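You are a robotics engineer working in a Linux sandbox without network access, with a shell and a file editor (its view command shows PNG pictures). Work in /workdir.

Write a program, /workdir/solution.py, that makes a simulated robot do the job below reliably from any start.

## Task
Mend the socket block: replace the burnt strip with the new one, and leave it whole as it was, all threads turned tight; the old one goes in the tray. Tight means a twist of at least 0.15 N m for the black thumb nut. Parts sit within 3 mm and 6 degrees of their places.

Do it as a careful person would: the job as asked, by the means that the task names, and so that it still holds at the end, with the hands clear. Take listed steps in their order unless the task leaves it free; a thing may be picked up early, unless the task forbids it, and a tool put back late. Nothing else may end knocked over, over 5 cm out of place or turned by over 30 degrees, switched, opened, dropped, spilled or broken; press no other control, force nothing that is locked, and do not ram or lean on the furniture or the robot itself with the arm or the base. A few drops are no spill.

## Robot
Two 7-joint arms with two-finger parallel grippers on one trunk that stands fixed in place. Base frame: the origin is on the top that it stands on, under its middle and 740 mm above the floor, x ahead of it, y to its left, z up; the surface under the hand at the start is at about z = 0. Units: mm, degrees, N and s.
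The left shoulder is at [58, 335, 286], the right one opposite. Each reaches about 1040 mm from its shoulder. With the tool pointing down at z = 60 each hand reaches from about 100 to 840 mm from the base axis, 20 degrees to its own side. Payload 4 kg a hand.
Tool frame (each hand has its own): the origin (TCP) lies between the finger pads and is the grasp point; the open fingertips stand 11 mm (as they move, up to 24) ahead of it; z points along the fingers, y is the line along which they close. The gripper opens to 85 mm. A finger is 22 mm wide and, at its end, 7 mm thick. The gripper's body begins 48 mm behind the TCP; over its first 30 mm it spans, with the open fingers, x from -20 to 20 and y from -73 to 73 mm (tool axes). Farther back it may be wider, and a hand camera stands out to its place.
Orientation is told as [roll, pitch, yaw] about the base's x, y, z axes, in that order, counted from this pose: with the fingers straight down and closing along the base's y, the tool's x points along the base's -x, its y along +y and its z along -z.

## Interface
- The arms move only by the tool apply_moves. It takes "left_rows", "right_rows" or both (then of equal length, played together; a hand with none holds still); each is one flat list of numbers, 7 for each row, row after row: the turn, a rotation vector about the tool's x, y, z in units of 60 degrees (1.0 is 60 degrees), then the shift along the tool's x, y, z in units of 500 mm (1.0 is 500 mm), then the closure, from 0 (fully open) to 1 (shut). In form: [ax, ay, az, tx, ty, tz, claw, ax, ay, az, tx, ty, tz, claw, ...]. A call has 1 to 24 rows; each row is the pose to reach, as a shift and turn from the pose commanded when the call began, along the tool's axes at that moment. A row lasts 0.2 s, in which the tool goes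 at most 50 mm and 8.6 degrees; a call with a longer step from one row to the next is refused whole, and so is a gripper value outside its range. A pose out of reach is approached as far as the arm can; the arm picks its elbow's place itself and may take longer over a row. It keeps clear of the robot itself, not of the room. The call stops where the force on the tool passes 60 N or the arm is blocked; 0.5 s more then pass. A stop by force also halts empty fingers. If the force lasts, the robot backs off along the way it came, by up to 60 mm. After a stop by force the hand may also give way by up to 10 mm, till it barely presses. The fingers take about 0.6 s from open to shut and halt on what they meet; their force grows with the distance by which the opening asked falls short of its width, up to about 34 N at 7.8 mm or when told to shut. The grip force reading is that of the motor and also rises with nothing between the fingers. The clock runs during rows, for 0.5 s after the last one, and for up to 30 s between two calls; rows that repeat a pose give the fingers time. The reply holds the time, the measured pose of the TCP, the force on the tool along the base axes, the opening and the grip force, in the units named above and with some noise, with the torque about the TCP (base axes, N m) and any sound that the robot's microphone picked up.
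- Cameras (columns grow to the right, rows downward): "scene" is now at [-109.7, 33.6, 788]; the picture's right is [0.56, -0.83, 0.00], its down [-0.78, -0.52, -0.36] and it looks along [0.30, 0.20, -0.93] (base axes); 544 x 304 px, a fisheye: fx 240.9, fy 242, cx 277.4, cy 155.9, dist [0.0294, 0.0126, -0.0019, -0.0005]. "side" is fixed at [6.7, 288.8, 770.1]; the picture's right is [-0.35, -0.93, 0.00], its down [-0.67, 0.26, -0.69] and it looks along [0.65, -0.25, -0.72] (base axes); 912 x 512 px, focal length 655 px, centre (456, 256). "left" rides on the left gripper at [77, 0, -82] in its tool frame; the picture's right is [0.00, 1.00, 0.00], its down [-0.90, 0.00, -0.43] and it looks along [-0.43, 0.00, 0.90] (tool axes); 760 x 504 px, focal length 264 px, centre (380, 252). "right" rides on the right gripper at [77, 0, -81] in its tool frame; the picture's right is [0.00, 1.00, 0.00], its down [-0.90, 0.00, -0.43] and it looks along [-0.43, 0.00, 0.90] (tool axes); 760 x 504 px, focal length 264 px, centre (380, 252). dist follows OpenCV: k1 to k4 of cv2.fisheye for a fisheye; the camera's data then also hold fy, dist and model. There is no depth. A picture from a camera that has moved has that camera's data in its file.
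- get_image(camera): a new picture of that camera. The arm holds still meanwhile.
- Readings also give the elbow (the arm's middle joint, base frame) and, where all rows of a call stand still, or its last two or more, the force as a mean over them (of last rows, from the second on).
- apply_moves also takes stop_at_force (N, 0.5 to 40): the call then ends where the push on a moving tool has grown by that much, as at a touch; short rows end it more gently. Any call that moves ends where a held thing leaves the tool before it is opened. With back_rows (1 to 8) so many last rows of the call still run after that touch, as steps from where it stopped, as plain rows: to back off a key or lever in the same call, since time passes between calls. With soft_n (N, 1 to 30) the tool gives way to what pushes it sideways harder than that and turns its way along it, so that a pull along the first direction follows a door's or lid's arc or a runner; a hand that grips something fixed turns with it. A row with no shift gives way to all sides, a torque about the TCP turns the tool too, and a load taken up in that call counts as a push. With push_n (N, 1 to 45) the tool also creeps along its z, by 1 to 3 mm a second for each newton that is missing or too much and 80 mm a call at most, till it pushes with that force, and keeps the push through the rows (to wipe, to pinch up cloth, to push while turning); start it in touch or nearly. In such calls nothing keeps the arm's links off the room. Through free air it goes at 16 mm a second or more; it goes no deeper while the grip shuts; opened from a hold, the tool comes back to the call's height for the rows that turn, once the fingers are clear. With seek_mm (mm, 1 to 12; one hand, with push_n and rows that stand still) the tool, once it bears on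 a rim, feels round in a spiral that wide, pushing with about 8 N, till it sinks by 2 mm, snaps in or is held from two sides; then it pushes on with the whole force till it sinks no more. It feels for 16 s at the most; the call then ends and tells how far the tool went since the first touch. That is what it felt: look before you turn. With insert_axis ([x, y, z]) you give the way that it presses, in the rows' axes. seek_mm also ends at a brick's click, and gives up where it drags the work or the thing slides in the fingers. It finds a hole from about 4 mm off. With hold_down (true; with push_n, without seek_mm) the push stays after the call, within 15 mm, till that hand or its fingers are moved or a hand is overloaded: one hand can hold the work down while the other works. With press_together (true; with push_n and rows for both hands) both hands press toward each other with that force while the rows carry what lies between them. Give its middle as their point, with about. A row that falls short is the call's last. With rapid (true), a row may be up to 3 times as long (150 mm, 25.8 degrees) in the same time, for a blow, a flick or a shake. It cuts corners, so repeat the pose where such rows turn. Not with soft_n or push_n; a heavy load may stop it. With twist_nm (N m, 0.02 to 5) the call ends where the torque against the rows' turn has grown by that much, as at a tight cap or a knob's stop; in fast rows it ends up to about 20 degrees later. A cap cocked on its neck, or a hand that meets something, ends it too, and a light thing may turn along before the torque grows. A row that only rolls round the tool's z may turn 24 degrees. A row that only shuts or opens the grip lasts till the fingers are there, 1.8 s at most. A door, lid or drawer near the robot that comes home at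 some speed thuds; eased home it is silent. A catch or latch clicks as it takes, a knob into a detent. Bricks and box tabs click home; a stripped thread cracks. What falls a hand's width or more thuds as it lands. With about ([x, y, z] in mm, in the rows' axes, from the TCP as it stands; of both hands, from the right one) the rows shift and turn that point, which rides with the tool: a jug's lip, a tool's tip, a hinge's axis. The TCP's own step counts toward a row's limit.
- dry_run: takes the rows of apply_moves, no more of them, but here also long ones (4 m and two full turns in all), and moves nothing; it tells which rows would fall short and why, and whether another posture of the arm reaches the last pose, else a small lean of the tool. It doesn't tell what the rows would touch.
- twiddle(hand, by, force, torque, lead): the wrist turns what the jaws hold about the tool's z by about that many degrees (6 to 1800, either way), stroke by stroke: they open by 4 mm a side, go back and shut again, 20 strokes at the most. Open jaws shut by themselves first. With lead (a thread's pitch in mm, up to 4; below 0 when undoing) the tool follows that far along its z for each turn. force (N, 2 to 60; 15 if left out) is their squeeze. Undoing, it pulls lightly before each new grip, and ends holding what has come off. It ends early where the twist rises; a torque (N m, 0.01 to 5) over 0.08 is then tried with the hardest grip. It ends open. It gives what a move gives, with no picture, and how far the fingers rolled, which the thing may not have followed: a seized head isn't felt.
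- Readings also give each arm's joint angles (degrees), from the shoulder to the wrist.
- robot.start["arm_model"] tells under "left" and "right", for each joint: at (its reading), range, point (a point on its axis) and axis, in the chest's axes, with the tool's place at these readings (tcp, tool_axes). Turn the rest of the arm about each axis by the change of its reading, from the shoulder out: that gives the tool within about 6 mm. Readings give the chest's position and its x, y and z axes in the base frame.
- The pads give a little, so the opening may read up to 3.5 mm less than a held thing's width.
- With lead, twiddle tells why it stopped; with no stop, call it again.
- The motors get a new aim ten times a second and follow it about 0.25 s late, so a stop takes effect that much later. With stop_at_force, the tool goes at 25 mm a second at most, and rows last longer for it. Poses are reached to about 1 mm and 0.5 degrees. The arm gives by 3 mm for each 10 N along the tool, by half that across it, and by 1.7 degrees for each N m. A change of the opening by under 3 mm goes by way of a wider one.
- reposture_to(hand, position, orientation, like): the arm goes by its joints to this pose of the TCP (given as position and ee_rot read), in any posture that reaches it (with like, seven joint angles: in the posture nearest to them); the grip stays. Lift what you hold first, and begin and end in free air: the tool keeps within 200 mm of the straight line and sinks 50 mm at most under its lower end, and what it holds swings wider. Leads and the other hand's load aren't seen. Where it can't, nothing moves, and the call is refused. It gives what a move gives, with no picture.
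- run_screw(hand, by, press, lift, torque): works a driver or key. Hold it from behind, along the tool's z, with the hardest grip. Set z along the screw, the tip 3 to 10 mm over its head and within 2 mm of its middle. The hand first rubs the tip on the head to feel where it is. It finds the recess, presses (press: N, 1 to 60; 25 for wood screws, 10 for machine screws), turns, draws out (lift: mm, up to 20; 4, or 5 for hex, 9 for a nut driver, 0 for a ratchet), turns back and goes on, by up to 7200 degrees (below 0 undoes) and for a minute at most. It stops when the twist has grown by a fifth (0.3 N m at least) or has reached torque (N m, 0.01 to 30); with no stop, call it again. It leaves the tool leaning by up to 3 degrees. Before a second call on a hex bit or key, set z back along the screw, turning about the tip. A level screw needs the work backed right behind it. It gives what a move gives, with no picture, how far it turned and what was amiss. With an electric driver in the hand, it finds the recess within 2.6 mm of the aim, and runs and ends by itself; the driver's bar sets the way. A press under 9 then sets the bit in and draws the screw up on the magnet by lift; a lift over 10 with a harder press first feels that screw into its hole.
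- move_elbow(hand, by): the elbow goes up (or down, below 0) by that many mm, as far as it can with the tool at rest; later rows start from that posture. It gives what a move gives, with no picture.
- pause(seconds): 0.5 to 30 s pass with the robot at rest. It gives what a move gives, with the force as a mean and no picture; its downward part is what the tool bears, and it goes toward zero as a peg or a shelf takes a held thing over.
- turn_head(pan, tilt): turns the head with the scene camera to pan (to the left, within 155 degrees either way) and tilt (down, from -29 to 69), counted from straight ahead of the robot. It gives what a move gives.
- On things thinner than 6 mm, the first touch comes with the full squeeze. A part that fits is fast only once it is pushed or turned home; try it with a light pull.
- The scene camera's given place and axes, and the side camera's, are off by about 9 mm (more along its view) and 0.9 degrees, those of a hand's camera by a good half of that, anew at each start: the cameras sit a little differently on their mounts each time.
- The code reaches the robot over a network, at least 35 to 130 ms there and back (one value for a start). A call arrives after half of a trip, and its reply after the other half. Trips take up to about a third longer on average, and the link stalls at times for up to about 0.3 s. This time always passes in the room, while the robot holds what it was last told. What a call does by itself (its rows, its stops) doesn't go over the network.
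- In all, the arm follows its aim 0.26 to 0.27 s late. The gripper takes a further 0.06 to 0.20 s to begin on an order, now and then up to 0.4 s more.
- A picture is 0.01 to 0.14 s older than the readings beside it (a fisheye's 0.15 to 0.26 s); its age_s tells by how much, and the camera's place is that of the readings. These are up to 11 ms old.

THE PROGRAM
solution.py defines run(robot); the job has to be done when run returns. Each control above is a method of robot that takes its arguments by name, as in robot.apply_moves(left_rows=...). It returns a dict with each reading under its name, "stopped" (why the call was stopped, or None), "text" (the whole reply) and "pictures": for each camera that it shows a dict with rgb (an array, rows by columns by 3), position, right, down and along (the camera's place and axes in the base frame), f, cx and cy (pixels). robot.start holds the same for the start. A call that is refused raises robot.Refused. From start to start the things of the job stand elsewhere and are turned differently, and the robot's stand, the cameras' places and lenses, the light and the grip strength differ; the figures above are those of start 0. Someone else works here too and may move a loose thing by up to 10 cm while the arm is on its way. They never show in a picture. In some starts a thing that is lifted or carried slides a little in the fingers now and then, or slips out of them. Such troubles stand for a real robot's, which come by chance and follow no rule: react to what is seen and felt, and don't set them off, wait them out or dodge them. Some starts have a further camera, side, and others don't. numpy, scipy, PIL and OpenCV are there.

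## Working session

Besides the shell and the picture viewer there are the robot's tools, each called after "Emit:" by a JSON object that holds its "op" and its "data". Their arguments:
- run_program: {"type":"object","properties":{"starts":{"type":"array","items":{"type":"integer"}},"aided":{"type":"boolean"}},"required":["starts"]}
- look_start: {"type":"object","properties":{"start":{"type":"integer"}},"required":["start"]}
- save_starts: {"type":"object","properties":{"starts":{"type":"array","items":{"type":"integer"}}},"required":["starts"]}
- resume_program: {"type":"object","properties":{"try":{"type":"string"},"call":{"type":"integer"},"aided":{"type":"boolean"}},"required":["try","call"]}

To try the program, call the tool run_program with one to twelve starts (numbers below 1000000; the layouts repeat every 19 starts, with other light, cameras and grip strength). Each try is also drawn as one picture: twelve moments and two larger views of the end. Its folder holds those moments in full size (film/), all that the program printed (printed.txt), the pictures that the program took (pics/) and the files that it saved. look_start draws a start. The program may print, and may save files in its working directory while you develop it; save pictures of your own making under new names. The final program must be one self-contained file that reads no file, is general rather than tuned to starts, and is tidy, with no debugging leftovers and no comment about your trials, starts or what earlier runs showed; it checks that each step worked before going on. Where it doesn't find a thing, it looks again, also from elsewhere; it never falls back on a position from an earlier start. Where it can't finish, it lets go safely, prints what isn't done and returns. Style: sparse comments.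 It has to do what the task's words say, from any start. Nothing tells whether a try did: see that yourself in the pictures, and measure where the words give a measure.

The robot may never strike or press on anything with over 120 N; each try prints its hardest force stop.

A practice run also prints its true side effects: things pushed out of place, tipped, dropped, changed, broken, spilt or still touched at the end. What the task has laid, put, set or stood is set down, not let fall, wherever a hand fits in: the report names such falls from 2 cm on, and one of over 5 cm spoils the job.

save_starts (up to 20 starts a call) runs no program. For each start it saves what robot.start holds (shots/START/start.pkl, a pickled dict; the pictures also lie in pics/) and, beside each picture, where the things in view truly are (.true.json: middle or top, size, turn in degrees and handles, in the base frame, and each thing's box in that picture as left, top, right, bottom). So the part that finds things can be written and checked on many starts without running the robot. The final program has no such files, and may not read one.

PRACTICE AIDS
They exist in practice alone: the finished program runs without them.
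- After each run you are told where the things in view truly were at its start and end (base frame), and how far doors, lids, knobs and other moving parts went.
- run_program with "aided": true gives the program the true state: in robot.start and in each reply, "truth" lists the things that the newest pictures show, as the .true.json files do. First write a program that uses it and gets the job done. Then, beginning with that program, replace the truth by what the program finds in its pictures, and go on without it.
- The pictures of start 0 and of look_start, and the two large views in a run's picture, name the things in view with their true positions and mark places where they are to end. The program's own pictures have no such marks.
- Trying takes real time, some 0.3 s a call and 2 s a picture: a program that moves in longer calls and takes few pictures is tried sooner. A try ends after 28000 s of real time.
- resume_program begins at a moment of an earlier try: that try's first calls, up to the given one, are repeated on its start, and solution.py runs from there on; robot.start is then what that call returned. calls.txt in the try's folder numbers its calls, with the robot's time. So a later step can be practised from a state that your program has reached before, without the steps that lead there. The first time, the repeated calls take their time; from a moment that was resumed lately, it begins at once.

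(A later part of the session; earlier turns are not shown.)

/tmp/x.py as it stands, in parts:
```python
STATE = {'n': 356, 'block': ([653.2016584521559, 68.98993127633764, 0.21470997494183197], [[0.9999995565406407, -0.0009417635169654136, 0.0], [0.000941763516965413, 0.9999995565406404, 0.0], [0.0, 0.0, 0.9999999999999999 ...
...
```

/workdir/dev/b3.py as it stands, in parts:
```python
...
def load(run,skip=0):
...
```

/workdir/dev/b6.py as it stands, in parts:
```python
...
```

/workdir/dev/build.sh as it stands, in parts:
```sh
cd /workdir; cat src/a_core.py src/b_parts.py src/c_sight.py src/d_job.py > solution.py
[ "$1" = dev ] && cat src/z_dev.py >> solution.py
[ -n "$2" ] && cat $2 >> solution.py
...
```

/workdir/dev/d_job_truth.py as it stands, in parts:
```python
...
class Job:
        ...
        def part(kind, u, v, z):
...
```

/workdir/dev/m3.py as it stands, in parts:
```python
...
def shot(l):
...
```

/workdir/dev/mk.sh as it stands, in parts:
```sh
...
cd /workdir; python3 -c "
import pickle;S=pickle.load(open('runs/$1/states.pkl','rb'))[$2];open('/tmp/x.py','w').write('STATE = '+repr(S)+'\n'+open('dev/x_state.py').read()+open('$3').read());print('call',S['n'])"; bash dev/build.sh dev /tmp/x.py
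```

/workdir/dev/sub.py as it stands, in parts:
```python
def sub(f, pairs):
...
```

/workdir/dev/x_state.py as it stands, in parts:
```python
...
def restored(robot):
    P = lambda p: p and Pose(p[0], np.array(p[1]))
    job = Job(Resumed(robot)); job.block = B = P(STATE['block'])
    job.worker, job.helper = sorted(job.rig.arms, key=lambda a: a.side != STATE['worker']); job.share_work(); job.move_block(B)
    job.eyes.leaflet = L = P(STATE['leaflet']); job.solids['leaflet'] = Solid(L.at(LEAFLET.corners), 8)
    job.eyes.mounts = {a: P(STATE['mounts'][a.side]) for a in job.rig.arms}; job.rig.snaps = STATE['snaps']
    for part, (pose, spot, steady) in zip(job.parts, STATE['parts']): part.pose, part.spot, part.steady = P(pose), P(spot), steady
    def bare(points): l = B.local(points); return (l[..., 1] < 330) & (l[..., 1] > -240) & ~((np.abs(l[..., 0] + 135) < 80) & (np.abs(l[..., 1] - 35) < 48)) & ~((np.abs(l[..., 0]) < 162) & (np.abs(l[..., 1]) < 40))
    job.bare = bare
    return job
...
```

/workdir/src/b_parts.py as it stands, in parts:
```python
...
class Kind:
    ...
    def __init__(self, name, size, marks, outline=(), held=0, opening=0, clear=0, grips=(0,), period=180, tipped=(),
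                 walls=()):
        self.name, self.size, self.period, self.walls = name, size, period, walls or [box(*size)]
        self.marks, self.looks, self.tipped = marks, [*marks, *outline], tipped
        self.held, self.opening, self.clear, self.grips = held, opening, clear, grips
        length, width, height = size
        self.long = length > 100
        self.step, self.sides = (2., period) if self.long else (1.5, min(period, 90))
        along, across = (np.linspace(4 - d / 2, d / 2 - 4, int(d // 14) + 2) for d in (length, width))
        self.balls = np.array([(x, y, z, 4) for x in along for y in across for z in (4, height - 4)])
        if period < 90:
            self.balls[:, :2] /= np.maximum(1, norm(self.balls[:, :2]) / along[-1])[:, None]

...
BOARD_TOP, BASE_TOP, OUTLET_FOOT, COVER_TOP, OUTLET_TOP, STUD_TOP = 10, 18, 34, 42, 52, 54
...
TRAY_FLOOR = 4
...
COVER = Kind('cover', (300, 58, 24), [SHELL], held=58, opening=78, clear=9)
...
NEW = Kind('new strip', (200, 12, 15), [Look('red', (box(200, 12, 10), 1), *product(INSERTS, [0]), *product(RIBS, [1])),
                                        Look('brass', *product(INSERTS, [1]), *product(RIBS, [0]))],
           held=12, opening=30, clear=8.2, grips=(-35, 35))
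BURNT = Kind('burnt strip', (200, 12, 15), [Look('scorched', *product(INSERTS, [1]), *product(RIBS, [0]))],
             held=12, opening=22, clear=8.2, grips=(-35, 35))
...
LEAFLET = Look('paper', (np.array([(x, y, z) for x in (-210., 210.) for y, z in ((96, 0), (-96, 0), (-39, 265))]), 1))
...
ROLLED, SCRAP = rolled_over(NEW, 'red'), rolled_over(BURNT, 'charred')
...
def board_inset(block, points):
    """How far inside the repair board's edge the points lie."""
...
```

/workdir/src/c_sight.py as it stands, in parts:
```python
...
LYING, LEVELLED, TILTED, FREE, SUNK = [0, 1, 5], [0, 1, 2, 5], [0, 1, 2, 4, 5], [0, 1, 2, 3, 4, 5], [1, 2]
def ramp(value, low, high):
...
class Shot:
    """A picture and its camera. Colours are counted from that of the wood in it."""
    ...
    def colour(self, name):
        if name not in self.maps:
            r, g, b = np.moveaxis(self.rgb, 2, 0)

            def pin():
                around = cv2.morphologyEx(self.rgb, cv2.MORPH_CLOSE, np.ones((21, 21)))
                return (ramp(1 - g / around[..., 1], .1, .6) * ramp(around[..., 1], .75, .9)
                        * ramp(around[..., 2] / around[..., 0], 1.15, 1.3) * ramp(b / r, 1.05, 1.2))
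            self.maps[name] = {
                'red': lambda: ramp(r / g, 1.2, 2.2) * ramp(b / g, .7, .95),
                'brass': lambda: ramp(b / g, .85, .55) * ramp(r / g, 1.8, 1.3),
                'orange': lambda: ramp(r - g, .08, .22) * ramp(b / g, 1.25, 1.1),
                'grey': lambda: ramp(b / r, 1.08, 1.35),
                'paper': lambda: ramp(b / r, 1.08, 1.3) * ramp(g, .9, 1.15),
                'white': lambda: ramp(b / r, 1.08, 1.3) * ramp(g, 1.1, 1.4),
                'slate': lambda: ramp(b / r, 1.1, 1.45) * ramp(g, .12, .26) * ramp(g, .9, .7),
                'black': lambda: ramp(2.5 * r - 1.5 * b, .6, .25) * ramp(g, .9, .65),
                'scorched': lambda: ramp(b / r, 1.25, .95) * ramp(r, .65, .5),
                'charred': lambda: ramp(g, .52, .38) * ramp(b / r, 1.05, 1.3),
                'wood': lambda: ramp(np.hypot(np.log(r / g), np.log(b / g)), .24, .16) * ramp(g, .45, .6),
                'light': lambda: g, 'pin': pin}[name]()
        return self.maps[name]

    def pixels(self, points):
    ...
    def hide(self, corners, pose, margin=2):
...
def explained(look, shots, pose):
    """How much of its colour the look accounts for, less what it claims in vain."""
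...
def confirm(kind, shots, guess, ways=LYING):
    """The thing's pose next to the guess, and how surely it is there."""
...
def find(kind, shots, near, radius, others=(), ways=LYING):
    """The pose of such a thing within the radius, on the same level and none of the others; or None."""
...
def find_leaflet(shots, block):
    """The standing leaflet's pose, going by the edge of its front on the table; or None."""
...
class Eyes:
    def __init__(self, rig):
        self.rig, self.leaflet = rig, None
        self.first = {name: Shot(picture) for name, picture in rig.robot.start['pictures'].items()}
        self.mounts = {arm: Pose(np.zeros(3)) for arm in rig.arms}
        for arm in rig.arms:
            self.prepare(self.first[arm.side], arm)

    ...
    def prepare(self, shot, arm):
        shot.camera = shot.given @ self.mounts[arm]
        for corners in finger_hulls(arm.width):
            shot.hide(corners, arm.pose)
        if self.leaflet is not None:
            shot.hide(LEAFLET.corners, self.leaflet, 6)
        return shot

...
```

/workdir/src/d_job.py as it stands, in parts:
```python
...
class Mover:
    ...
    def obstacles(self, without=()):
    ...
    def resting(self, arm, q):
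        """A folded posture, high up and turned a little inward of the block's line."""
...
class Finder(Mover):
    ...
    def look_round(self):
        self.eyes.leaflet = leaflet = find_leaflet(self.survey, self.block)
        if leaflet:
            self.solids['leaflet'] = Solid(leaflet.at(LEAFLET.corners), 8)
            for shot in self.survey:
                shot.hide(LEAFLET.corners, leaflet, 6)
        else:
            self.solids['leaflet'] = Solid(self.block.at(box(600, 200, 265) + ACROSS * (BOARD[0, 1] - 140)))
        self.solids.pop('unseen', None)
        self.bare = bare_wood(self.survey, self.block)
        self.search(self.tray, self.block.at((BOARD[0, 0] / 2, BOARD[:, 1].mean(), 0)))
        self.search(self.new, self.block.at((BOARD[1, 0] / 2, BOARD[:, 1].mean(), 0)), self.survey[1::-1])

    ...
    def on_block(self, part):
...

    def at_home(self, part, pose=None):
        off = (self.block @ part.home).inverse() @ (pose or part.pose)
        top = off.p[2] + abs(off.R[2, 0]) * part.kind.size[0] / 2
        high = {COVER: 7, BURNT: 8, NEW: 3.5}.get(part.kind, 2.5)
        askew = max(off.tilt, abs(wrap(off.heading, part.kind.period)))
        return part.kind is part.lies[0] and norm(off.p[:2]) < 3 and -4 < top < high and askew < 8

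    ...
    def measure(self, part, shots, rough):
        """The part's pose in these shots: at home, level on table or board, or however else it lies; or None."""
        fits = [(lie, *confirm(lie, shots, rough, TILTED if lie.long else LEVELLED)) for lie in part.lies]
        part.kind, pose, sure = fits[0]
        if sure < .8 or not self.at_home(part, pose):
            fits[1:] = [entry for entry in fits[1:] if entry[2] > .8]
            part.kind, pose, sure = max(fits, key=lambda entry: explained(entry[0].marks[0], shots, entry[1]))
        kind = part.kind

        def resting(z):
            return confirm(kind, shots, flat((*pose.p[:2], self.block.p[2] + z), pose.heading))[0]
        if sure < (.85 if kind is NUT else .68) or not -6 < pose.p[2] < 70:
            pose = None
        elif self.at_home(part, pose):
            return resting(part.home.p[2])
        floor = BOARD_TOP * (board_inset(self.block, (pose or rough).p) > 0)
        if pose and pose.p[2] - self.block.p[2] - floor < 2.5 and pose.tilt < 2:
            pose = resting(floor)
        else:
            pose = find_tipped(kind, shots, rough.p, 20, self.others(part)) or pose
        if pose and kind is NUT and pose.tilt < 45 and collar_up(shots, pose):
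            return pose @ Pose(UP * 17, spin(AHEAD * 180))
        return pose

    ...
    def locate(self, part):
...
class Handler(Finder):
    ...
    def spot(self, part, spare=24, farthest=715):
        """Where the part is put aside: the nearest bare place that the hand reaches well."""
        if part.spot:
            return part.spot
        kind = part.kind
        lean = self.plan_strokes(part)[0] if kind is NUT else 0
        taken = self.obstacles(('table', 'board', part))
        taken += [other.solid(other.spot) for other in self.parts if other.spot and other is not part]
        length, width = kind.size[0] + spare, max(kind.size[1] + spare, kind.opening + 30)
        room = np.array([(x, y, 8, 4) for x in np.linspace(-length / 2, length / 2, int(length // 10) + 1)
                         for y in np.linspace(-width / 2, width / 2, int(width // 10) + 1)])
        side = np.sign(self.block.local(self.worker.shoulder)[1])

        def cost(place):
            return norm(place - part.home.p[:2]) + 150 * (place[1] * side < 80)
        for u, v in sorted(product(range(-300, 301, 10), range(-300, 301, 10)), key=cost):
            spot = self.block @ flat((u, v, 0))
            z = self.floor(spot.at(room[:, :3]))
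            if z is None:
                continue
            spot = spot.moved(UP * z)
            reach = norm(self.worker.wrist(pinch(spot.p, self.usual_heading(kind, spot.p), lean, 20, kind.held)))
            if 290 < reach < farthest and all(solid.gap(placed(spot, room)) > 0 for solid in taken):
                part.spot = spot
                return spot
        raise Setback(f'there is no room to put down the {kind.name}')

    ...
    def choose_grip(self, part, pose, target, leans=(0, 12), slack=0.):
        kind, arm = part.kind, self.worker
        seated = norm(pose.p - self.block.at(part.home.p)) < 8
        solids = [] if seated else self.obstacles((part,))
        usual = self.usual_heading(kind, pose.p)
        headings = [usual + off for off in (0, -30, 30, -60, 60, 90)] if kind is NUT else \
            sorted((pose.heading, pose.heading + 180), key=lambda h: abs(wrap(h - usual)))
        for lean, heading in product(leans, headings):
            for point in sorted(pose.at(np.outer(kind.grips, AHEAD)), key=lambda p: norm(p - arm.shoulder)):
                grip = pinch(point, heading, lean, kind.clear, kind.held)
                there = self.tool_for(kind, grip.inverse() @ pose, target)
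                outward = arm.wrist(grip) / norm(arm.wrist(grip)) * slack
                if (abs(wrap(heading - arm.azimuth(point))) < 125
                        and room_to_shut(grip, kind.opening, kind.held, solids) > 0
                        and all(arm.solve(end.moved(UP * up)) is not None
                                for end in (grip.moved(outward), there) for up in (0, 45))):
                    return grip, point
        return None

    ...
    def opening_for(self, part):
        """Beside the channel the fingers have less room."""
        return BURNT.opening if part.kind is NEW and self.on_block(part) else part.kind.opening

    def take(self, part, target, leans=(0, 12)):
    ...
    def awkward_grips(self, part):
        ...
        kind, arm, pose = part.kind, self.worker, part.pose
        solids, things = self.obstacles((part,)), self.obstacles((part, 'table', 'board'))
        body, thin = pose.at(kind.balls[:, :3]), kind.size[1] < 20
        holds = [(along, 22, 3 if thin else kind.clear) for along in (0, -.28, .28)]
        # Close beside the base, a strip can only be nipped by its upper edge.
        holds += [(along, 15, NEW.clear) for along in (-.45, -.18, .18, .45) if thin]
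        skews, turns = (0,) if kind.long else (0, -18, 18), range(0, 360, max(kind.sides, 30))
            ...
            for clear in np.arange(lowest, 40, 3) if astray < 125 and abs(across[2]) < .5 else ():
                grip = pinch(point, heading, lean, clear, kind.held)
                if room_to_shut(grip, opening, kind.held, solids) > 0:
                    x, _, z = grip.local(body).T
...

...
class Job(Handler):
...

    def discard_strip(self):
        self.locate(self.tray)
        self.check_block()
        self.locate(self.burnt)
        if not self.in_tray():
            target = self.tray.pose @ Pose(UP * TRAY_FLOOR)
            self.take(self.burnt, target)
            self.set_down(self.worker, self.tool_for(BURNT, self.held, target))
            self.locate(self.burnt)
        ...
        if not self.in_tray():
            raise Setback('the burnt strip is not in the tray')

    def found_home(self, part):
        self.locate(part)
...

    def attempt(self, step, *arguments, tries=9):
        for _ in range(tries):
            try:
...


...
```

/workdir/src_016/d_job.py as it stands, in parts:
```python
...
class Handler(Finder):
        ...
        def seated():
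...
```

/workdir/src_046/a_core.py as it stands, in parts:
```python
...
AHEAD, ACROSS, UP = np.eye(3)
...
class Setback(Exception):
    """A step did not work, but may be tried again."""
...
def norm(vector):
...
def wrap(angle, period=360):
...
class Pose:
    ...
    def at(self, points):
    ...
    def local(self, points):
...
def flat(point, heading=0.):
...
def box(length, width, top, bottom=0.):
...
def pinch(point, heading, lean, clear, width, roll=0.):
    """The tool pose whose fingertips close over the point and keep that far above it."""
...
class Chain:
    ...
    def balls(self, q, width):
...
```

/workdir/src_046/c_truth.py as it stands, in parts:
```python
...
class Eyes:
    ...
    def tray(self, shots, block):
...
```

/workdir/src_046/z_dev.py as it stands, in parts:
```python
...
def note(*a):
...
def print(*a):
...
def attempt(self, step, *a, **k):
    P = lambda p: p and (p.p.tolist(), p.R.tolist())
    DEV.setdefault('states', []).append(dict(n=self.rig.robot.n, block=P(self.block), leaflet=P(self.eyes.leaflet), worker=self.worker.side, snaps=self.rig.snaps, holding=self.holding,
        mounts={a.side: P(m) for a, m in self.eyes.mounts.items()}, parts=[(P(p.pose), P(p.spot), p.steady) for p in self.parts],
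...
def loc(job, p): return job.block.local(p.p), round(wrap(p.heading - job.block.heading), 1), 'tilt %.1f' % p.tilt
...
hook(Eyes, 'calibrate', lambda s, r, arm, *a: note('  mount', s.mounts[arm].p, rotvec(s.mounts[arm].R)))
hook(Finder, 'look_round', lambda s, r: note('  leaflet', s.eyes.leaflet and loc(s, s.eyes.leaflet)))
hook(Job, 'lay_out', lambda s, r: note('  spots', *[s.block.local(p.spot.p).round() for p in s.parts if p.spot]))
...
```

```bash
cd /workdir/dev; python3 b6.py 15 39 71
```

```text
[(6, 37), (7, 40), (10, 58), (11, 61), (15, 91), (16, 94), (17, 97), (21, 116), (22, 119), (23, 122), (25, 154), (26, 157), (34, 192), (35, 195), (38, 214), (39, 217), (42, 236), (43, 239), (47, 257), (48, 260), (52, 289), (53, 292), (54, 295), (58, 316), (59, 319), (60, 322), (62, 351), (63, 354), (71, 391), (72, 394), (76, 413), (77, 416), (78, 419), (80, 425), (81, 428), (82, 431), (86, 448), (87, 451), (91, 471), (92, 474), (93, 477), (95, 483), (96, 486), (100, 507), (101, 510), (102, 513), (104, 519), (105, 522), (109, 541), (110, 544), (114, 563), (115, 566), (116, 569), (118, 575), (119, 578), (120, 581)]
```

View /tmp/m.png

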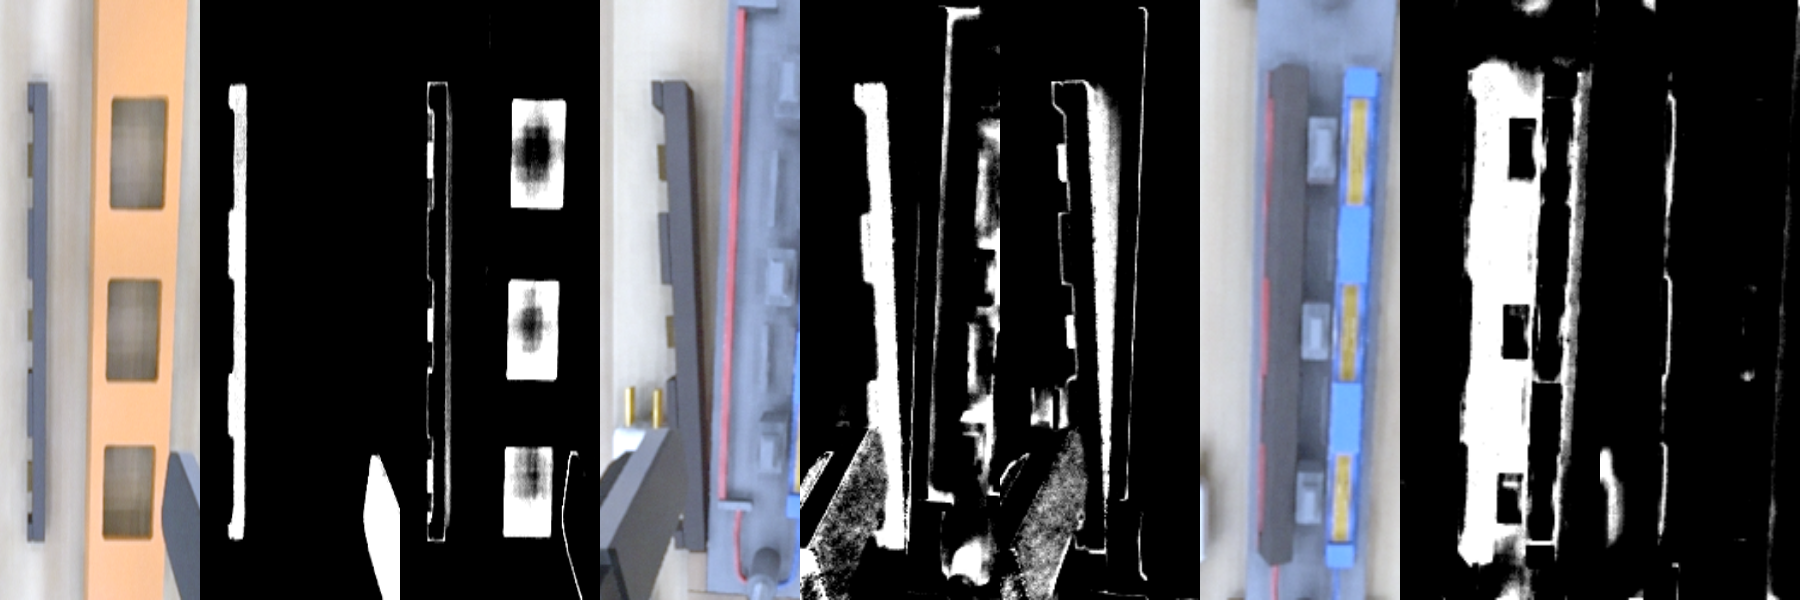

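```bash
cd /workdir/dev; cat > b7.py <<'E'
from b3 import *
import os
seen=set()
for d in sorted(glob.glob('/workdir/runs/0*_start*')):
    run=os.path.basename(d); st=run.split('start')[1]
    if st in seen or not os.path.exists(d+'/log.pkl'): continue
    try:
        L=pickle.load(open(d+'/log.pkl','rb')); fs=sorted(glob.glob(d+'/pics/*.png'),key=lambda f:int(f.split('/')[-1].split('_')[0]))[-len(L):]
        ii=[i for i,l in enumerate(L) if 'discard_strip' in l['tag'] and 'check_block' in l['tag']]
        if not ii: continue
        i=ii[0]; l=L[i]; p=json.load(open(fs[i][:-4]+'.json')); p['rgb']=np.array(Image.open(fs[i]).convert('RGB')); s=Shot(p)
        s.camera=s.given@Pose(*l['mounts'][l['cam']]); B=flat(*L[i+1]['block'])
    except Exception as e: continue
    seen.add(st)
    def col(pts):
        px=s.pixels(B.at(pts)).round().astype(int); c=s.rgb[px[:,1],px[:,0]]; m=c.mean(0); return 'g %.2f b/r %.2f±%.2f'%(m[1],m[2]/m[0],(c[:,2]/c[:,0]).std())
    print(st,'rib',col([(a*35+u,14+v,33) for a in (-1,1) for u in range(-10,11,2) for v in (-2,0,2)]),'| plate',col([(u,v,18) for u in range(110,145,3) for v in (-22,-18,18,22)]),'| shade',col([(a*35+u,v,22) for a in (-1,1) for u in range(-10,11,2) for v in (-2,0,2)]))
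E
python3 b7.py
```

```text
40 rib g 0.32 b/r 1.42±0.04 | plate g 0.68 b/r 1.73±0.02 | shade g 0.34 b/r 1.71±0.03
41 rib g 0.34 b/r 1.45±0.03 | plate g 0.66 b/r 1.77±0.02 | shade g 0.34 b/r 1.73±0.05
53 rib g 0.31 b/r 1.43±0.03 | plate g 0.72 b/r 1.74±0.02 | shade g 0.35 b/r 1.68±0.04
56 rib g 0.32 b/r 1.42±0.04 | plate g 0.69 b/r 1.73±0.02 | shade g 0.29 b/r 1.66±0.06
58 rib g 0.32 b/r 1.46±0.04 | plate g 0.71 b/r 1.72±0.02 | shade g 0.37 b/r 1.70±0.05
61 rib g 0.32 b/r 1.44±0.04 | plate g 0.70 b/r 1.74±0.02 | shade g 0.33 b/r 1.67±0.05
63 rib g 0.33 b/r 1.50±0.04 | plate g 0.69 b/r 1.78±0.02 | shade g 0.33 b/r 1.73±0.07
65 rib g 0.32 b/r 1.44±0.04 | plate g 0.70 b/r 1.76±0.02 | shade g 0.32 b/r 1.70±0.05
70 rib g 0.32 b/r 1.45±0.04 | plate g 0.69 b/r 1.74±0.02 | shade g 0.30 b/r 1.72±0.06
73 rib g 0.32 b/r 1.46±0.03 | plate g 0.71 b/r 1.74±0.02 | shade g 0.34 b/r 1.72±0.06
24 rib g 0.32 b/r 1.44±0.03 | plate g 0.69 b/r 1.75±0.03 | shade g 0.35 b/r 1.71±0.05
26 rib g 0.33 b/r 1.46±0.03 | plate g 0.67 b/r 1.75±0.02 | shade g 0.31 b/r 1.69±0.06
28 rib g 0.32 b/r 1.46±0.04 | plate g 0.68 b/r 1.74±0.02 | shade g 0.36 b/r 1.74±0.04
29 rib g 0.32 b/r 1.45±0.04 | plate g 0.69 b/r 1.74±0.02 | shade g 0.33 b/r 1.72±0.04
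31 rib g 0.34 b/r 1.42±0.03 | plate g 0.66 b/r 1.73±0.02 | shade g 0.33 b/r 1.67±0.06
33 rib g 0.34 b/r 1.43±0.03 | plate g 0.68 b/r 1.73±0.02 | shade g 0.35 b/r 1.70±0.04
36 rib g 0.33 b/r 1.43±0.04 | plate g 0.69 b/r 1.74±0.02 | shade g 0.33 b/r 1.68±0.04
76 rib g 0.34 b/r 1.45±0.03 | plate g 0.71 b/r 1.72±0.02 | shade g 0.36 b/r 1.70±0.04
78 rib g 0.32 b/r 1.40±0.03 | plate g 0.69 b/r 1.72±0.02 | shade g 0.34 b/r 1.65±0.05
79 rib g 0.32 b/r 1.46±0.04 | plate g 0.75 b/r 1.70±0.02 | shade g 0.36 b/r 1.72±0.04
80 rib g 0.33 b/r 1.45±0.05 | plate g 0.69 b/r 1.75±0.02 | shade g 0.32 b/r 1.74±0.05
82 rib g 0.34 b/r 1.49±0.04 | plate g 0.67 b/r 1.81±0.03 | shade g 0.30 b/r 1.79±0.06
84 rib g 0.33 b/r 1.45±0.03 | plate g 0.68 b/r 1.75±0.02 | shade g 0.32 b/r 1.75±0.05
89 rib g 0.32 b/r 1.45±0.04 | plate g 0.71 b/r 1.74±0.02 | shade g 0.37 b/r 1.73±0.04
91 rib g 0.33 b/r 1.43±0.03 | plate g 0.70 b/r 1.73±0.02 | shade g 0.32 b/r 1.70±0.06
92 rib g 0.32 b/r 1.47±0.04 | plate g 0.68 b/r 1.75±0.02 | shade g 0.31 b/r 1.76±0.06
93 rib g 0.31 b/r 1.45±0.04 | plate g 0.71 b/r 1.73±0.02 | shade g 0.31 b/r 1.71±0.06
94 rib g 0.32 b/r 1.47±0.04 | plate g 0.69 b/r 1.73±0.02 | shade g 0.31 b/r 1.72±0.06
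100 rib g 0.33 b/r 1.49±0.04 | plate g 0.68 b/r 1.78±0.02 | shade g 0.28 b/r 1.72±0.08
102 rib g 0.34 b/r 1.46±0.04 | plate g 0.66 b/r 1.76±0.03 | shade g 0.31 b/r 1.70±0.07
104 rib g 0.34 b/r 1.44±0.03 | plate g 0.67 b/r 1.76±0.02 | shade g 0.32 b/r 1.69±0.04
105 rib g 0.32 b/r 1.47±0.04 | plate g 0.70 b/r 1.76±0.02 | shade g 0.29 b/r 1.72±0.07
107 rib g 0.33 b/r 1.45±0.04 | plate g 0.69 b/r 1.74±0.02 | shade g 0.33 b/r 1.71±0.04
109 rib g 0.33 b/r 1.46±0.04 | plate g 0.65 b/r 1.76±0.02 | shade g 0.32 b/r 1.72±0.05
117 rib g 0.32 b/r 1.44±0.04 | plate g 0.68 b/r 1.74±0.03 | shade g 0.32 b/r 1.71±0.06
125 rib g 0.32 b/r 1.42±0.05 | plate g 0.66 b/r 1.77±0.02 | shade g 0.29 b/r 1.68±0.06
87 rib g 0.30 b/r 1.49±0.05 | plate g 0.66 b/r 1.75±0.02 | shade g 0.32 b/r 1.74±0.05
96 rib g 0.32 b/r 1.45±0.04 | plate g 0.68 b/r 1.73±0.02 | shade g 0.31 b/r 1.70±0.05
156 rib g 0.32 b/r 1.43±0.04 | plate g 0.68 b/r 1.76±0.03 | shade g 0.33 b/r 1.70±0.05
```

```bash
cd /workdir; python3 - <<'E'
import sys; sys.path.insert(0,'dev')
from sub import sub
sub('src/c_sight.py',[("ramp(g, .52, .38) * ramp(b / r, 1.05, 1.3),","ramp(g, .52, .38) * ramp(b / r, 1.05, 1.3) * ramp(b / r, 1.68, 1.52),")])
E
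cat > dev/b8.py <<'E'
from b3 import *
import time
np.set_printoptions(precision=1,suppress=True)
S=load(sys.argv[1])
for i in map(int,sys.argv[2:]):
    shots=S[i:i+2]; B=flat(*shots[0].log['block']); t=[t for t in shots[0].log['truth'] if 'burnt' in t['name']][0]
    c=B.local(t['centre']); print(i,'true',c,'yaw %.0f'%wrap(t['yaw']-B.heading,180),t['tilt'])
    guess=flat(np.r_[t['centre'][:2],10]+(5,-4,0),B.heading)
    for lie in (BURNT,*SCRAP):
        r=find(lie,shots[:1],guess,60,(),TILTED)
        if r is None: print('   ',lie.size,None); continue
        p,sure=confirm(lie,shots,r,TILTED); lv,s2=confirm(lie,shots,flat((*p.p[:2],10),p.heading))
        print('   ',lie.size,'rough',B.local(r.p),'%.0f'%r.tilt,'->',B.local(p.p),'h %.1f tilt %.1f sure %.2f expl %.0f'%(wrap(p.heading-B.heading,180),p.tilt,sure,explained(lie.marks[0],shots,p)),'| level',B.local(lv.p),'%.2f %.0f'%(s2,explained(lie.marks[0],shots,lv)))
E
cd dev; python3 b8.py 051_start156 6 15 38 42 47 62 71 76 109
```

```text
6 true [-9.1 40.6 15.8] yaw 1 90
    (200, 12, 15) rough [ -2.4  31.6 -33.6] 4 -> [-1.5 32.8 -4.7] h -0.1 tilt 4.6 sure 0.76 expl 435 | level [-1.9 31.5  9.8] 0.74 362
    (200, 15, 12) rough [-7.3 36.5  3.8] 6 -> [-11.1  37.9   7.7] h 0.4 tilt 2.0 sure 0.84 expl 2362 | level [-10.7  37.4   9.8] 0.84 2340
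    (200, 15, 12) rough [-9.9 40.8  4.4] 2 -> [-10.1  41.2   6.2] h 0.7 tilt 0.5 sure 0.91 expl 2864 | level [-10.5  40.8   9.8] 0.91 2818
    (200, 12, 15) rough [-7.7 39.8  1.2] 6 -> [-11.2  40.2   5.7] h 0.5 tilt 2.5 sure 0.88 expl 2648 | level [-11.6  40.    9.8] 0.88 2636
15 true [  1.5 290.6   5.8] yaw -0 90
    (200, 12, 15) rough [  0.5 235.1  15.2] 1 -> [  0.4 234.5  14.8] h 0.4 tilt 0.9 sure 0.80 expl 1297 | level [  0.2 233.6   9.8] 0.78 1222
    (200, 15, 12) rough [  3.1 286.3  -8.5] 6 -> [ -1.6 287.6  -2.1] h -0.5 tilt 3.9 sure 0.84 expl 1820 | level [ -3.6 286.5   9.8] 0.81 1670
    (200, 15, 12) rough [  0.6 290.7  -6.7] 1 -> [  0.2 290.9  -4.8] h 0.0 tilt 0.3 sure 0.92 expl 2253 | level [ -1.  290.6   9.8] 0.87 1974
    (200, 12, 15) rough [  2.3 289.5  -9.7] 5 -> [ -0.9 290.   -5.3] h 0.0 tilt 2.3 sure 0.89 expl 2104 | level [ -4.5 288.8   9.8] 0.83 1813
38 true [-25.3  43.2  15.8] yaw 4 90
    (200, 12, 15) rough [-33.9  48.9 -24.5] 1 -> [-33.   49.4 -51.5] h 3.6 tilt 0.8 sure 0.75 expl 518 | level [-28.6  48.3   9.8] 0.55 -167
    (200, 15, 12) rough [-24.3  39.2   4.4] 6 -> [-29.1  41.3  10.1] h 2.9 tilt 3.7 sure 0.83 expl 2377 | level [-27.5  41.5   9.8] 0.82 2367
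    (200, 15, 12) rough [-26.6  43.4   5.3] 2 -> [-26.8  43.7   7.6] h 4.2 tilt 0.8 sure 0.89 expl 2846 | level [-27.5  43.5   9.8] 0.89 2809
    (200, 12, 15) rough [-24.6  42.4   1.8] 6 -> [-28.   42.7   9.1] h 4.1 tilt 1.1 sure 0.86 expl 2649 | level [-28.6  42.5   9.8] 0.86 2643
42 true [-25.2  43.1  15.8] yaw 4 90
    (200, 12, 15) rough [-36.9  31.9  -3.5] 27 -> [-37.3  33.7   2.4] h 1.8 tilt 7.3 sure 0.77 expl 695 | level [-32.5  32.2   9.8] 0.76 681
    (200, 15, 12) rough [-23.9  39.2   5. ] 4 -> [-28.1  41.2  10.1] h 3.0 tilt 3.6 sure 0.82 expl 2324 | level [-26.5  41.6   9.8] 0.82 2319
    (200, 15, 12) rough [-25.8  43.4   5.8] 1 -> [-25.8  43.8   7.7] h 4.3 tilt 1.0 sure 0.89 expl 2825 | level [-26.7  43.5   9.8] 0.88 2788
    (200, 12, 15) rough [-23.8  42.4   2.5] 5 -> [-26.8  42.6  10.2] h 4.4 tilt 2.7 sure 0.86 expl 2625 | level [-27.7  42.5   9.8] 0.86 2607
47 true [-25.4  43.2  15.8] yaw 4 90
    (200, 12, 15) rough [-32.3  48.1 -15.7] 5 -> [-27.3  48.7 -51.5] h 3.7 tilt 0.4 sure 0.76 expl 458 | level [-27.1  48.6   9.8] 0.58 -76
    (200, 15, 12) rough [-24.   39.    5.4] 4 -> [-28.1  41.   11. ] h 3.4 tilt 3.0 sure 0.82 expl 2298 | level [-26.5  41.6   9.8] 0.82 2285
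    (200, 15, 12) rough [-25.9  43.3   5.9] 1 -> [-26.   43.7   8.7] h 4.3 tilt 1.2 sure 0.90 expl 2805 | level [-26.6  43.6   9.8] 0.90 2790
    (200, 12, 15) rough [-23.9  42.3   2.9] 5 -> [-27.2  42.6  11.4] h 4.3 tilt 2.9 sure 0.87 expl 2624 | level [-27.7  42.7   9.8] 0.87 2585
62 true [-281.2 -139.    19.8] yaw -0 90
    (200, 12, 15) None
    (200, 15, 12) rough [-275.7 -142.9   12.1] 11 -> [-281.3 -142.3   11.5] h -0.3 tilt 0.4 sure 0.87 expl 2630 | level [-281.4 -142.1    9.8] 0.86 2621
    (200, 15, 12) rough [-281.7 -139.4   12.9] 1 -> [-281.6 -139.3   13.1] h -0.3 tilt 0.5 sure 0.97 expl 3308 | level [-281.5 -138.9    9.8] 0.96 3205
    (200, 12, 15) rough [-281.3 -141.     9.6] 0 -> [-282.  -140.6   11.1] h -0.4 tilt 1.0 sure 0.92 expl 3009 | level [-281.5 -140.6    9.8] 0.92 2999
71 true [ 1.  14.1 26.8] yaw -0 153
    (200, 12, 15) None
    (200, 15, 12) rough [ 7.4 11.2 25.6] 15 -> [ 1.2 11.6 18.8] h 0.3 tilt 2.0 sure 0.91 expl 3106 | level [ 2.1 12.6  9.8] 0.89 2953
    (200, 15, 12) rough [-1.8 13.6 23.3] 4 -> [-0.5 13.9 21.8] h -0.0 tilt 1.2 sure 0.92 expl 3128 | level [ 0.5 15.2  9.8] 0.88 2828
    (200, 12, 15) rough [-7.1 11.8 39.3] 18 -> [-0.6 12.5 19.3] h -0.0 tilt 1.1 sure 0.93 expl 3182 | level [ 1.5 13.5  9.8] 0.90 2999
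76 true [ 0.8 14.4 26.8] yaw -0 153
    (200, 12, 15) None
    (200, 15, 12) rough [10.2 11.6 27.4] 20 -> [ 7.5 11.5 22.1] h 0.3 tilt 15.3 sure 0.89 expl 2550 | level [ 0.1 11.7  9.8] 0.88 2479
    (200, 15, 12) rough [-2.7 13.9 24.4] 6 -> [-0.6 14.1 21.9] h 0.1 tilt 1.5 sure 0.93 expl 2716 | level [-0.5 13.9  9.8] 0.90 2549
    (200, 12, 15) rough [-6.4 12.8 36.4] 17 -> [-4.2 12.8 28.4] h 0.1 tilt 10.8 sure 0.94 expl 2828 | level [-0.1 12.7  9.8] 0.92 2654
109 true [ 0.6 14.2 26.8] yaw -0 153
    (200, 12, 15) None
    (200, 15, 12) rough [ 8.2 11.6 23.9] 17 -> [ 0.6 11.6 18. ] h 0.2 tilt 1.6 sure 0.91 expl 2746 | level [ 1.4 12.1  9.8] 0.89 2612
    (200, 15, 12) rough [-3.9 14.  26.9] 8 -> [-0.8 14.  21.8] h -0.1 tilt 1.4 sure 0.92 expl 2779 | level [-0.  14.9  9.8] 0.88 2498
    (200, 12, 15) rough [-7.  13.1 38.4] 18 -> [-0.9 12.7 18.8] h -0.1 tilt 1.2 sure 0.93 expl 2819 | level [ 0.6 13.1  9.8] 0.90 2668
```

```bash
cd /workdir; grep -n "leaflet" src/c_sight.py src/d_job.py dev/fake.py dev/x_state.py src/z_dev.py | cut -c1-170; python3 - <<'E'
import sys; sys.path.insert(0,'dev')
from sub import sub
sub('src/b_parts.py',[("        self.long = length > 100\n","        self.long, self.thin = length > 100, width < 20\n")])
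sub('src/c_sight.py',[
("self.rig, self.leaflet = rig, None","self.rig, self.hidden = rig, {}"),
("""        if self.leaflet is not None:
            shot.hide(LEAFLET.corners, self.leaflet, 6)
""","""        for corners, pose in self.hidden.values():
            shot.hide(corners, pose, 6)
""")])
sub('src/d_job.py',[
("        self.eyes.leaflet = leaflet = find_leaflet(self.survey, self.block)\n        if leaflet:\n",
 "        leaflet = find_leaflet(self.survey, self.block)\n        if leaflet:\n            self.eyes.hidden['leaflet'] = LEAFLET.corners, leaflet\n"),
("""    def at_home(self, part, pose=None):
""","""    def seated(self, part, pose):
        return norm(pose.p - self.block.at(part.home.p)) < 8

    def at_home(self, part, pose=None):
"""),
("""        fits = [(lie, *confirm(lie, shots, rough, TILTED if lie.long else LEVELLED)) for lie in part.lies]
        part.kind, pose, sure = fits[0]
        if sure < .8 or not self.at_home(part, pose):
            fits[1:] = [entry for entry in fits[1:] if entry[2] > .8]
""","""        part.kind = part.lies[0]
        pose, sure = confirm(part.kind, shots, rough, TILTED if part.kind.long else LEVELLED)
        if sure < .8 or not self.at_home(part, pose):
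            fits = [(lie, *confirm(lie, shots, flat(rough.p, rough.heading), TILTED)) for lie in part.lies[1:]]
            fits = [(part.kind, pose, sure), *[entry for entry in fits if entry[2] > .8]]
"""),
("""            return resting(part.home.p[2])
        floor = BOARD_TOP * (board_inset(self.block, (pose or rough).p) > 0)
        if pose and pose.p[2] - self.block.p[2] - floor < 2.5 and pose.tilt < 2:
            pose = resting(floor)
""","""            return resting(part.home.p[2])
        elif kind is not part.lies[0] and self.seated(part, pose):
            return flat(self.block.at(part.home.p + ACROSS), pose.heading)
        floor = BOARD_TOP * (board_inset(self.block, (pose or rough).p) > 0)
        level, mark = pose and resting(floor), kind.marks[0]
        if pose and (pose.p[2] - level.p[2] < 2.5 and pose.tilt < 1.5
                     or kind in SCRAP and explained(mark, shots, level) > .975 * explained(mark, shots, pose)):
            pose = level
"""),
("""        \"\"\"Where the part is put aside: the nearest bare place that the hand reaches well.\"\"\"
        if part.spot:
""","""        \"\"\"Where the part is put aside: the tray, or the nearest bare place that the hand reaches well.\"\"\"
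        if part is self.burnt:
            part.spot = self.tray.pose @ Pose(UP * TRAY_FLOOR)
        if part.spot:
"""),
("""        seated = norm(pose.p - self.block.at(part.home.p)) < 8
        solids = [] if seated else self.obstacles((part,))
""","""        solids, clear = ([], part.lies[0].clear) if self.seated(part, pose) else (self.obstacles((part,)), kind.clear)
"""),
("grip = pinch(point, heading, lean, kind.clear, kind.held)\n                there","grip = pinch(point, heading, lean, clear, kind.held)\n                there"),
("""        return BURNT.opening if part.kind is NEW and self.on_block(part) else part.kind.opening
""","""        narrow = 22. if part.kind is part.lies[0] else 25.
        return narrow if part.kind.thin and self.on_block(part) else part.kind.opening
"""),
("""        body, thin = pose.at(kind.balls[:, :3]), kind.size[1] < 20
        holds = [(along, 22, 3 if thin else kind.clear) for along in (0, -.28, .28)]
""","""        body = pose.at(kind.balls[:, :3])
        holds = [(along, 22, 3 if kind.thin else kind.clear) for along in (0, -.28, .28)]
"""),
(".18, .45) if thin]",".18, .45) if kind.thin]"),
("""    def discard_strip(self):
        self.locate(self.tray)
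""","""    def discard_strip(self):
        # The shade in the cover's windows would pass for the burnt strip's contacts.
        self.eyes.hidden['cover'] = box(*COVER.size), self.cover.pose
        self.locate(self.tray)
"""),
("""            target = self.tray.pose @ Pose(UP * TRAY_FLOOR)
            self.take(self.burnt, target)
""","""            target = self.spot(self.burnt)
            self.take(self.burnt, target)
"""),
("""            raise Setback('the burnt strip is not in the tray')
""","""            raise Setback('the burnt strip is not in the tray')
        del self.eyes.hidden['cover']
"""),
("*arguments, tries=9","*arguments, tries=14"),
])
sub('src/z_dev.py',[("leaflet=P(self.eyes.leaflet)","leaflet=P(self.eyes.hidden.get('leaflet', [None, None])[1])"),
("note('  leaflet', s.eyes.leaflet and loc(s, s.eyes.leaflet))","note('  leaflet', 'leaflet' in s.eyes.hidden and loc(s, s.eyes.hidden['leaflet'][1]))")])
sub('dev/x_state.py',[("job.eyes.leaflet = L = P(STATE['leaflet']);","L = P(STATE['leaflet']); job.eyes.hidden['leaflet'] = LEAFLET.corners, L;")])
E
sed -n '/def measure/,/def search/p' src/d_job.py; sed -i 's/^DROPS = .*/DROPS = [(0, 2, 46, 2), (-30, -26, 46, 0), (-60, 30, 60, 3), (-100, -8, 62, 0), (-283, -99, 36, 0), (-200, -45, 36, 0), (-283, 14, 36, 0), (-25, 36, 46, 0), (0, -14, 46, 0)]/' dev/x_b5.py; bash dev/mk.sh 047_start156 9 dev/x_b5.py
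```

```text
src/c_sight.py:249:def find_leaflet(shots, block):
src/c_sight.py:250:    """The standing leaflet's pose, going by the edge of its front on the table; or None."""
src/c_sight.py:276:        self.rig, self.leaflet = rig, None
src/c_sight.py:293:        if self.leaflet is not None:
src/c_sight.py:294:            shot.hide(LEAFLET.corners, self.leaflet, 6)
src/d_job.py:172:        self.eyes.leaflet = leaflet = find_leaflet(self.survey, self.block)
src/d_job.py:173:        if leaflet:
src/d_job.py:174:            self.solids['leaflet'] = Solid(leaflet.at(LEAFLET.corners), 8)
src/d_job.py:176:                shot.hide(LEAFLET.corners, leaflet, 6)
src/d_job.py:178:            self.solids['leaflet'] = Solid(self.block.at(box(600, 200, 265) + ACROSS * (BOARD[0, 1] - 140)))
src/d_job.py:653:        solids = [self.solids['table'], self.solids['leaflet'], self.tray.solid()]
src/d_job.py:839:                if all(self.passes(arm, arm.trace(q, way), [self.solids['leaflet']], margin=15) for way in ways):
dev/fake.py:13:    if not any('block leaflet' in t['name'] for t in T): T.append(dict(name='socket block leaflet',centre=[700,-285,133],size=[420,193,265],yaw=180,foot_to
dev/fake.py:70:             collar_up=lambda *a:False,explained=lambda *a:0,find_tipped=lambda *a:None,find_leaflet=lambda *a:tpose(f.named('block leaflet'),B.heading,0),
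dev/x_state.py:11:    job.eyes.leaflet = L = P(STATE['leaflet']); job.solids['leaflet'] = Solid(L.at(LEAFLET.corners), 8)
src/z_dev.py:61:    DEV.setdefault('states', []).append(dict(n=self.rig.robot.n, block=P(self.block), leaflet=P(self.eyes.leaflet), worker=self.worker.side, snaps=self.ri
src/z_dev.py:72:hook(Finder, 'look_round', lambda s, r: note('  leaflet', s.eyes.leaflet and loc(s, s.eyes.leaflet)))
    def measure(self, part, shots, rough):
        """The part's pose in these shots: at home, level on table or board, or however else it lies; or None."""
        part.kind = part.lies[0]
        pose, sure = confirm(part.kind, shots, rough, TILTED if part.kind.long else LEVELLED)
        if sure < .8 or not self.at_home(part, pose):
            fits = [(lie, *confirm(lie, shots, flat(rough.p, rough.heading), TILTED)) for lie in part.lies[1:]]
            fits = [(part.kind, pose, sure), *[entry for entry in fits if entry[2] > .8]]
            part.kind, pose, sure = max(fits, key=lambda entry: explained(entry[0].marks[0], shots, entry[1]))
        kind = part.kind

        def resting(z):
            return confirm(kind, shots, flat((*pose.p[:2], self.block.p[2] + z), pose.heading))[0]
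        if sure < (.85 if kind is NUT else .68) or not -6 < pose.p[2] < 70:
            pose = None
        elif self.at_home(part, pose):
            return resting(part.home.p[2])
        elif kind is not part.lies[0] and self.seated(part, pose):
            return flat(self.block.at(part.home.p + ACROSS), pose.heading)
        floor = BOARD_TOP * (board_inset(self.block, (pose or rough).p) > 0)
        level, mark = pose and resting(floor), kind.marks[0]
        if pose and (pose.p[2] - level.p[2] < 2.5 and pose.tilt < 1.5
                     or kind in SCRAP and explained(mark, shots, level) > .975 * explained(mark, shots, pose)):
            pose = level
        else:
            pose = find_tipped(kind, shots, rough.p, 20, self.others(part)) or pose
        if pose and kind is NUT and pose.tilt < 45 and collar_up(shots, pose):
            return pose @ Pose(UP * 17, spin(AHEAD * 180))
        return pose

    def search(self, part, near, shots=()):
call 356
2087 solution.py
```

Emit:
{"op": "resume_program", "data": {"try": "047_start156", "call": 356, "aided": true}}

```text
start 156: the program ran to its end; ended at 1577 s after 704 calls; force stops 0; side effects: none; picture: runs/052_start156/film.png
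truly, at the start (base frame, mm): new strip middle [872.0, 43.0, 18.0], turned -78.0 degrees; orange block cover middle [655.0, 70.0, 30.0], turned 180.0 degrees; white outlet middle [725.0, 70.0, 43.0], turned 180.0 degrees; white outlet middle [655.0, 70.0, 43.0], turned 180.0 degrees; white outlet middle [585.0, 70.0, 43.0], turned 180.0 degrees; black thumb nut middle [786.0, 70.0, 49.0], turned -180.0 degrees; black thumb nut middle [524.0, 70.0, 49.0], turned -180.0 degrees; tray top [372.0, -68.0, 14.0], turned 0.0 degrees; socket block leaflet middle [567.0, -285.0, 133.0], turned -175.0 degrees; tray middle [372.0, -68.0, 21.0], turned -180.0 degrees; grey socket block base middle [630.0, 92.0, 32.0], turned 180.0 degrees; plywood repair board middle [655.0, 10.0, 8.0], turned -180.0 degrees
truly, at the end (base frame, mm): blue contact strip middle [655.0, 54.0, 26.0], turned -180.0 degrees; new strip middle [694.0, -54.0, 18.0], turned -21.0 degrees; orange block cover middle [655.0, 291.0, 12.0], turned -180.0 degrees; white outlet middle [727.0, 200.0, 9.0], turned 180.0 degrees; white outlet middle [657.0, 201.0, 9.0], turned 180.0 degrees; white outlet middle [586.0, 200.0, 9.0], turned -180.0 degrees; black thumb nut middle [783.0, 190.0, 8.0], turned -126.0 degrees; black thumb nut middle [524.0, 190.0, 8.0], turned -82.0 degrees; burnt strip middle [376.0, -84.0, 20.0], turned -174.0 degrees; tray top [376.0, -84.0, 14.0], turned 6.0 degrees; tray middle [376.0, -84.0, 21.0], turned -174.0 degrees; socket block leaflet middle [567.0, -285.0, 133.0], turned -175.0 degrees; plywood repair board middle [655.0, 10.0, 8.0], turned -180.0 degrees; grey socket block base middle [630.0, 91.0, 32.0], turned -180.0 degrees
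633 DROPPED 0 2 46 at [ 0. 15. 26.] yaw 180 tilt 65 pic 3
692    done at [-281. -134.   20.] yaw 180 tilt 90
720 DROPPED -30 -26 46 at [-29. -47.  16.] yaw 180 tilt 90 pic 15
768 Setback: the burnt strip lay awkwardly.
788    done at [-280. -141.   20.] yaw -178 tilt 90
825 DROPPED -60 30 60 at [-62.  40.  21.] yaw -178 tilt 2 pic 30
878    done at [-281. -140.   22.] yaw -179 tilt 0
905 DROPPED -100 -8 62 at [-100.  -18.   40.] yaw -179 tilt 13 pic 42
961    done at [-280. -142.   22.] yaw -179 tilt 0
988 DROPPED -283 -99 36 at [-283.  -86.   16.] yaw -178 tilt 90 pic 54
1023 Setback: the burnt strip lay awkwardly.
1093    done at [-279. -140.   20.] yaw -178 tilt 90
1121 DROPPED -200 -45 36 at [-199.  -47.   16.] yaw 178 tilt 90 pic 71
1160 Setback: the burnt strip slipped out of the fingers.
1206 Setback: the burnt strip lay awkwardly.
1279    done at [-279. -144.   20.] yaw -176 tilt 90
1313 DROPPED -283 14 36 at [-282.   13.   20.] yaw 180 tilt 90 pic 98
1385 Setback: the burnt strip is not in the tray.
1406 Setback: the burnt strip lay awkwardly.
1443 Setback: the burnt strip lay awkwardly.
1476 Setback: the burnt strip lay awkwardly.
1506 Setback: the burnt strip is no longer where it was.
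1538 Setback: the burnt strip lay awkwardly.
1573 Setback: the burnt strip lay awkwardly.
1576    STUCK at [-278. -152.   20.] yaw -174 tilt 90
```

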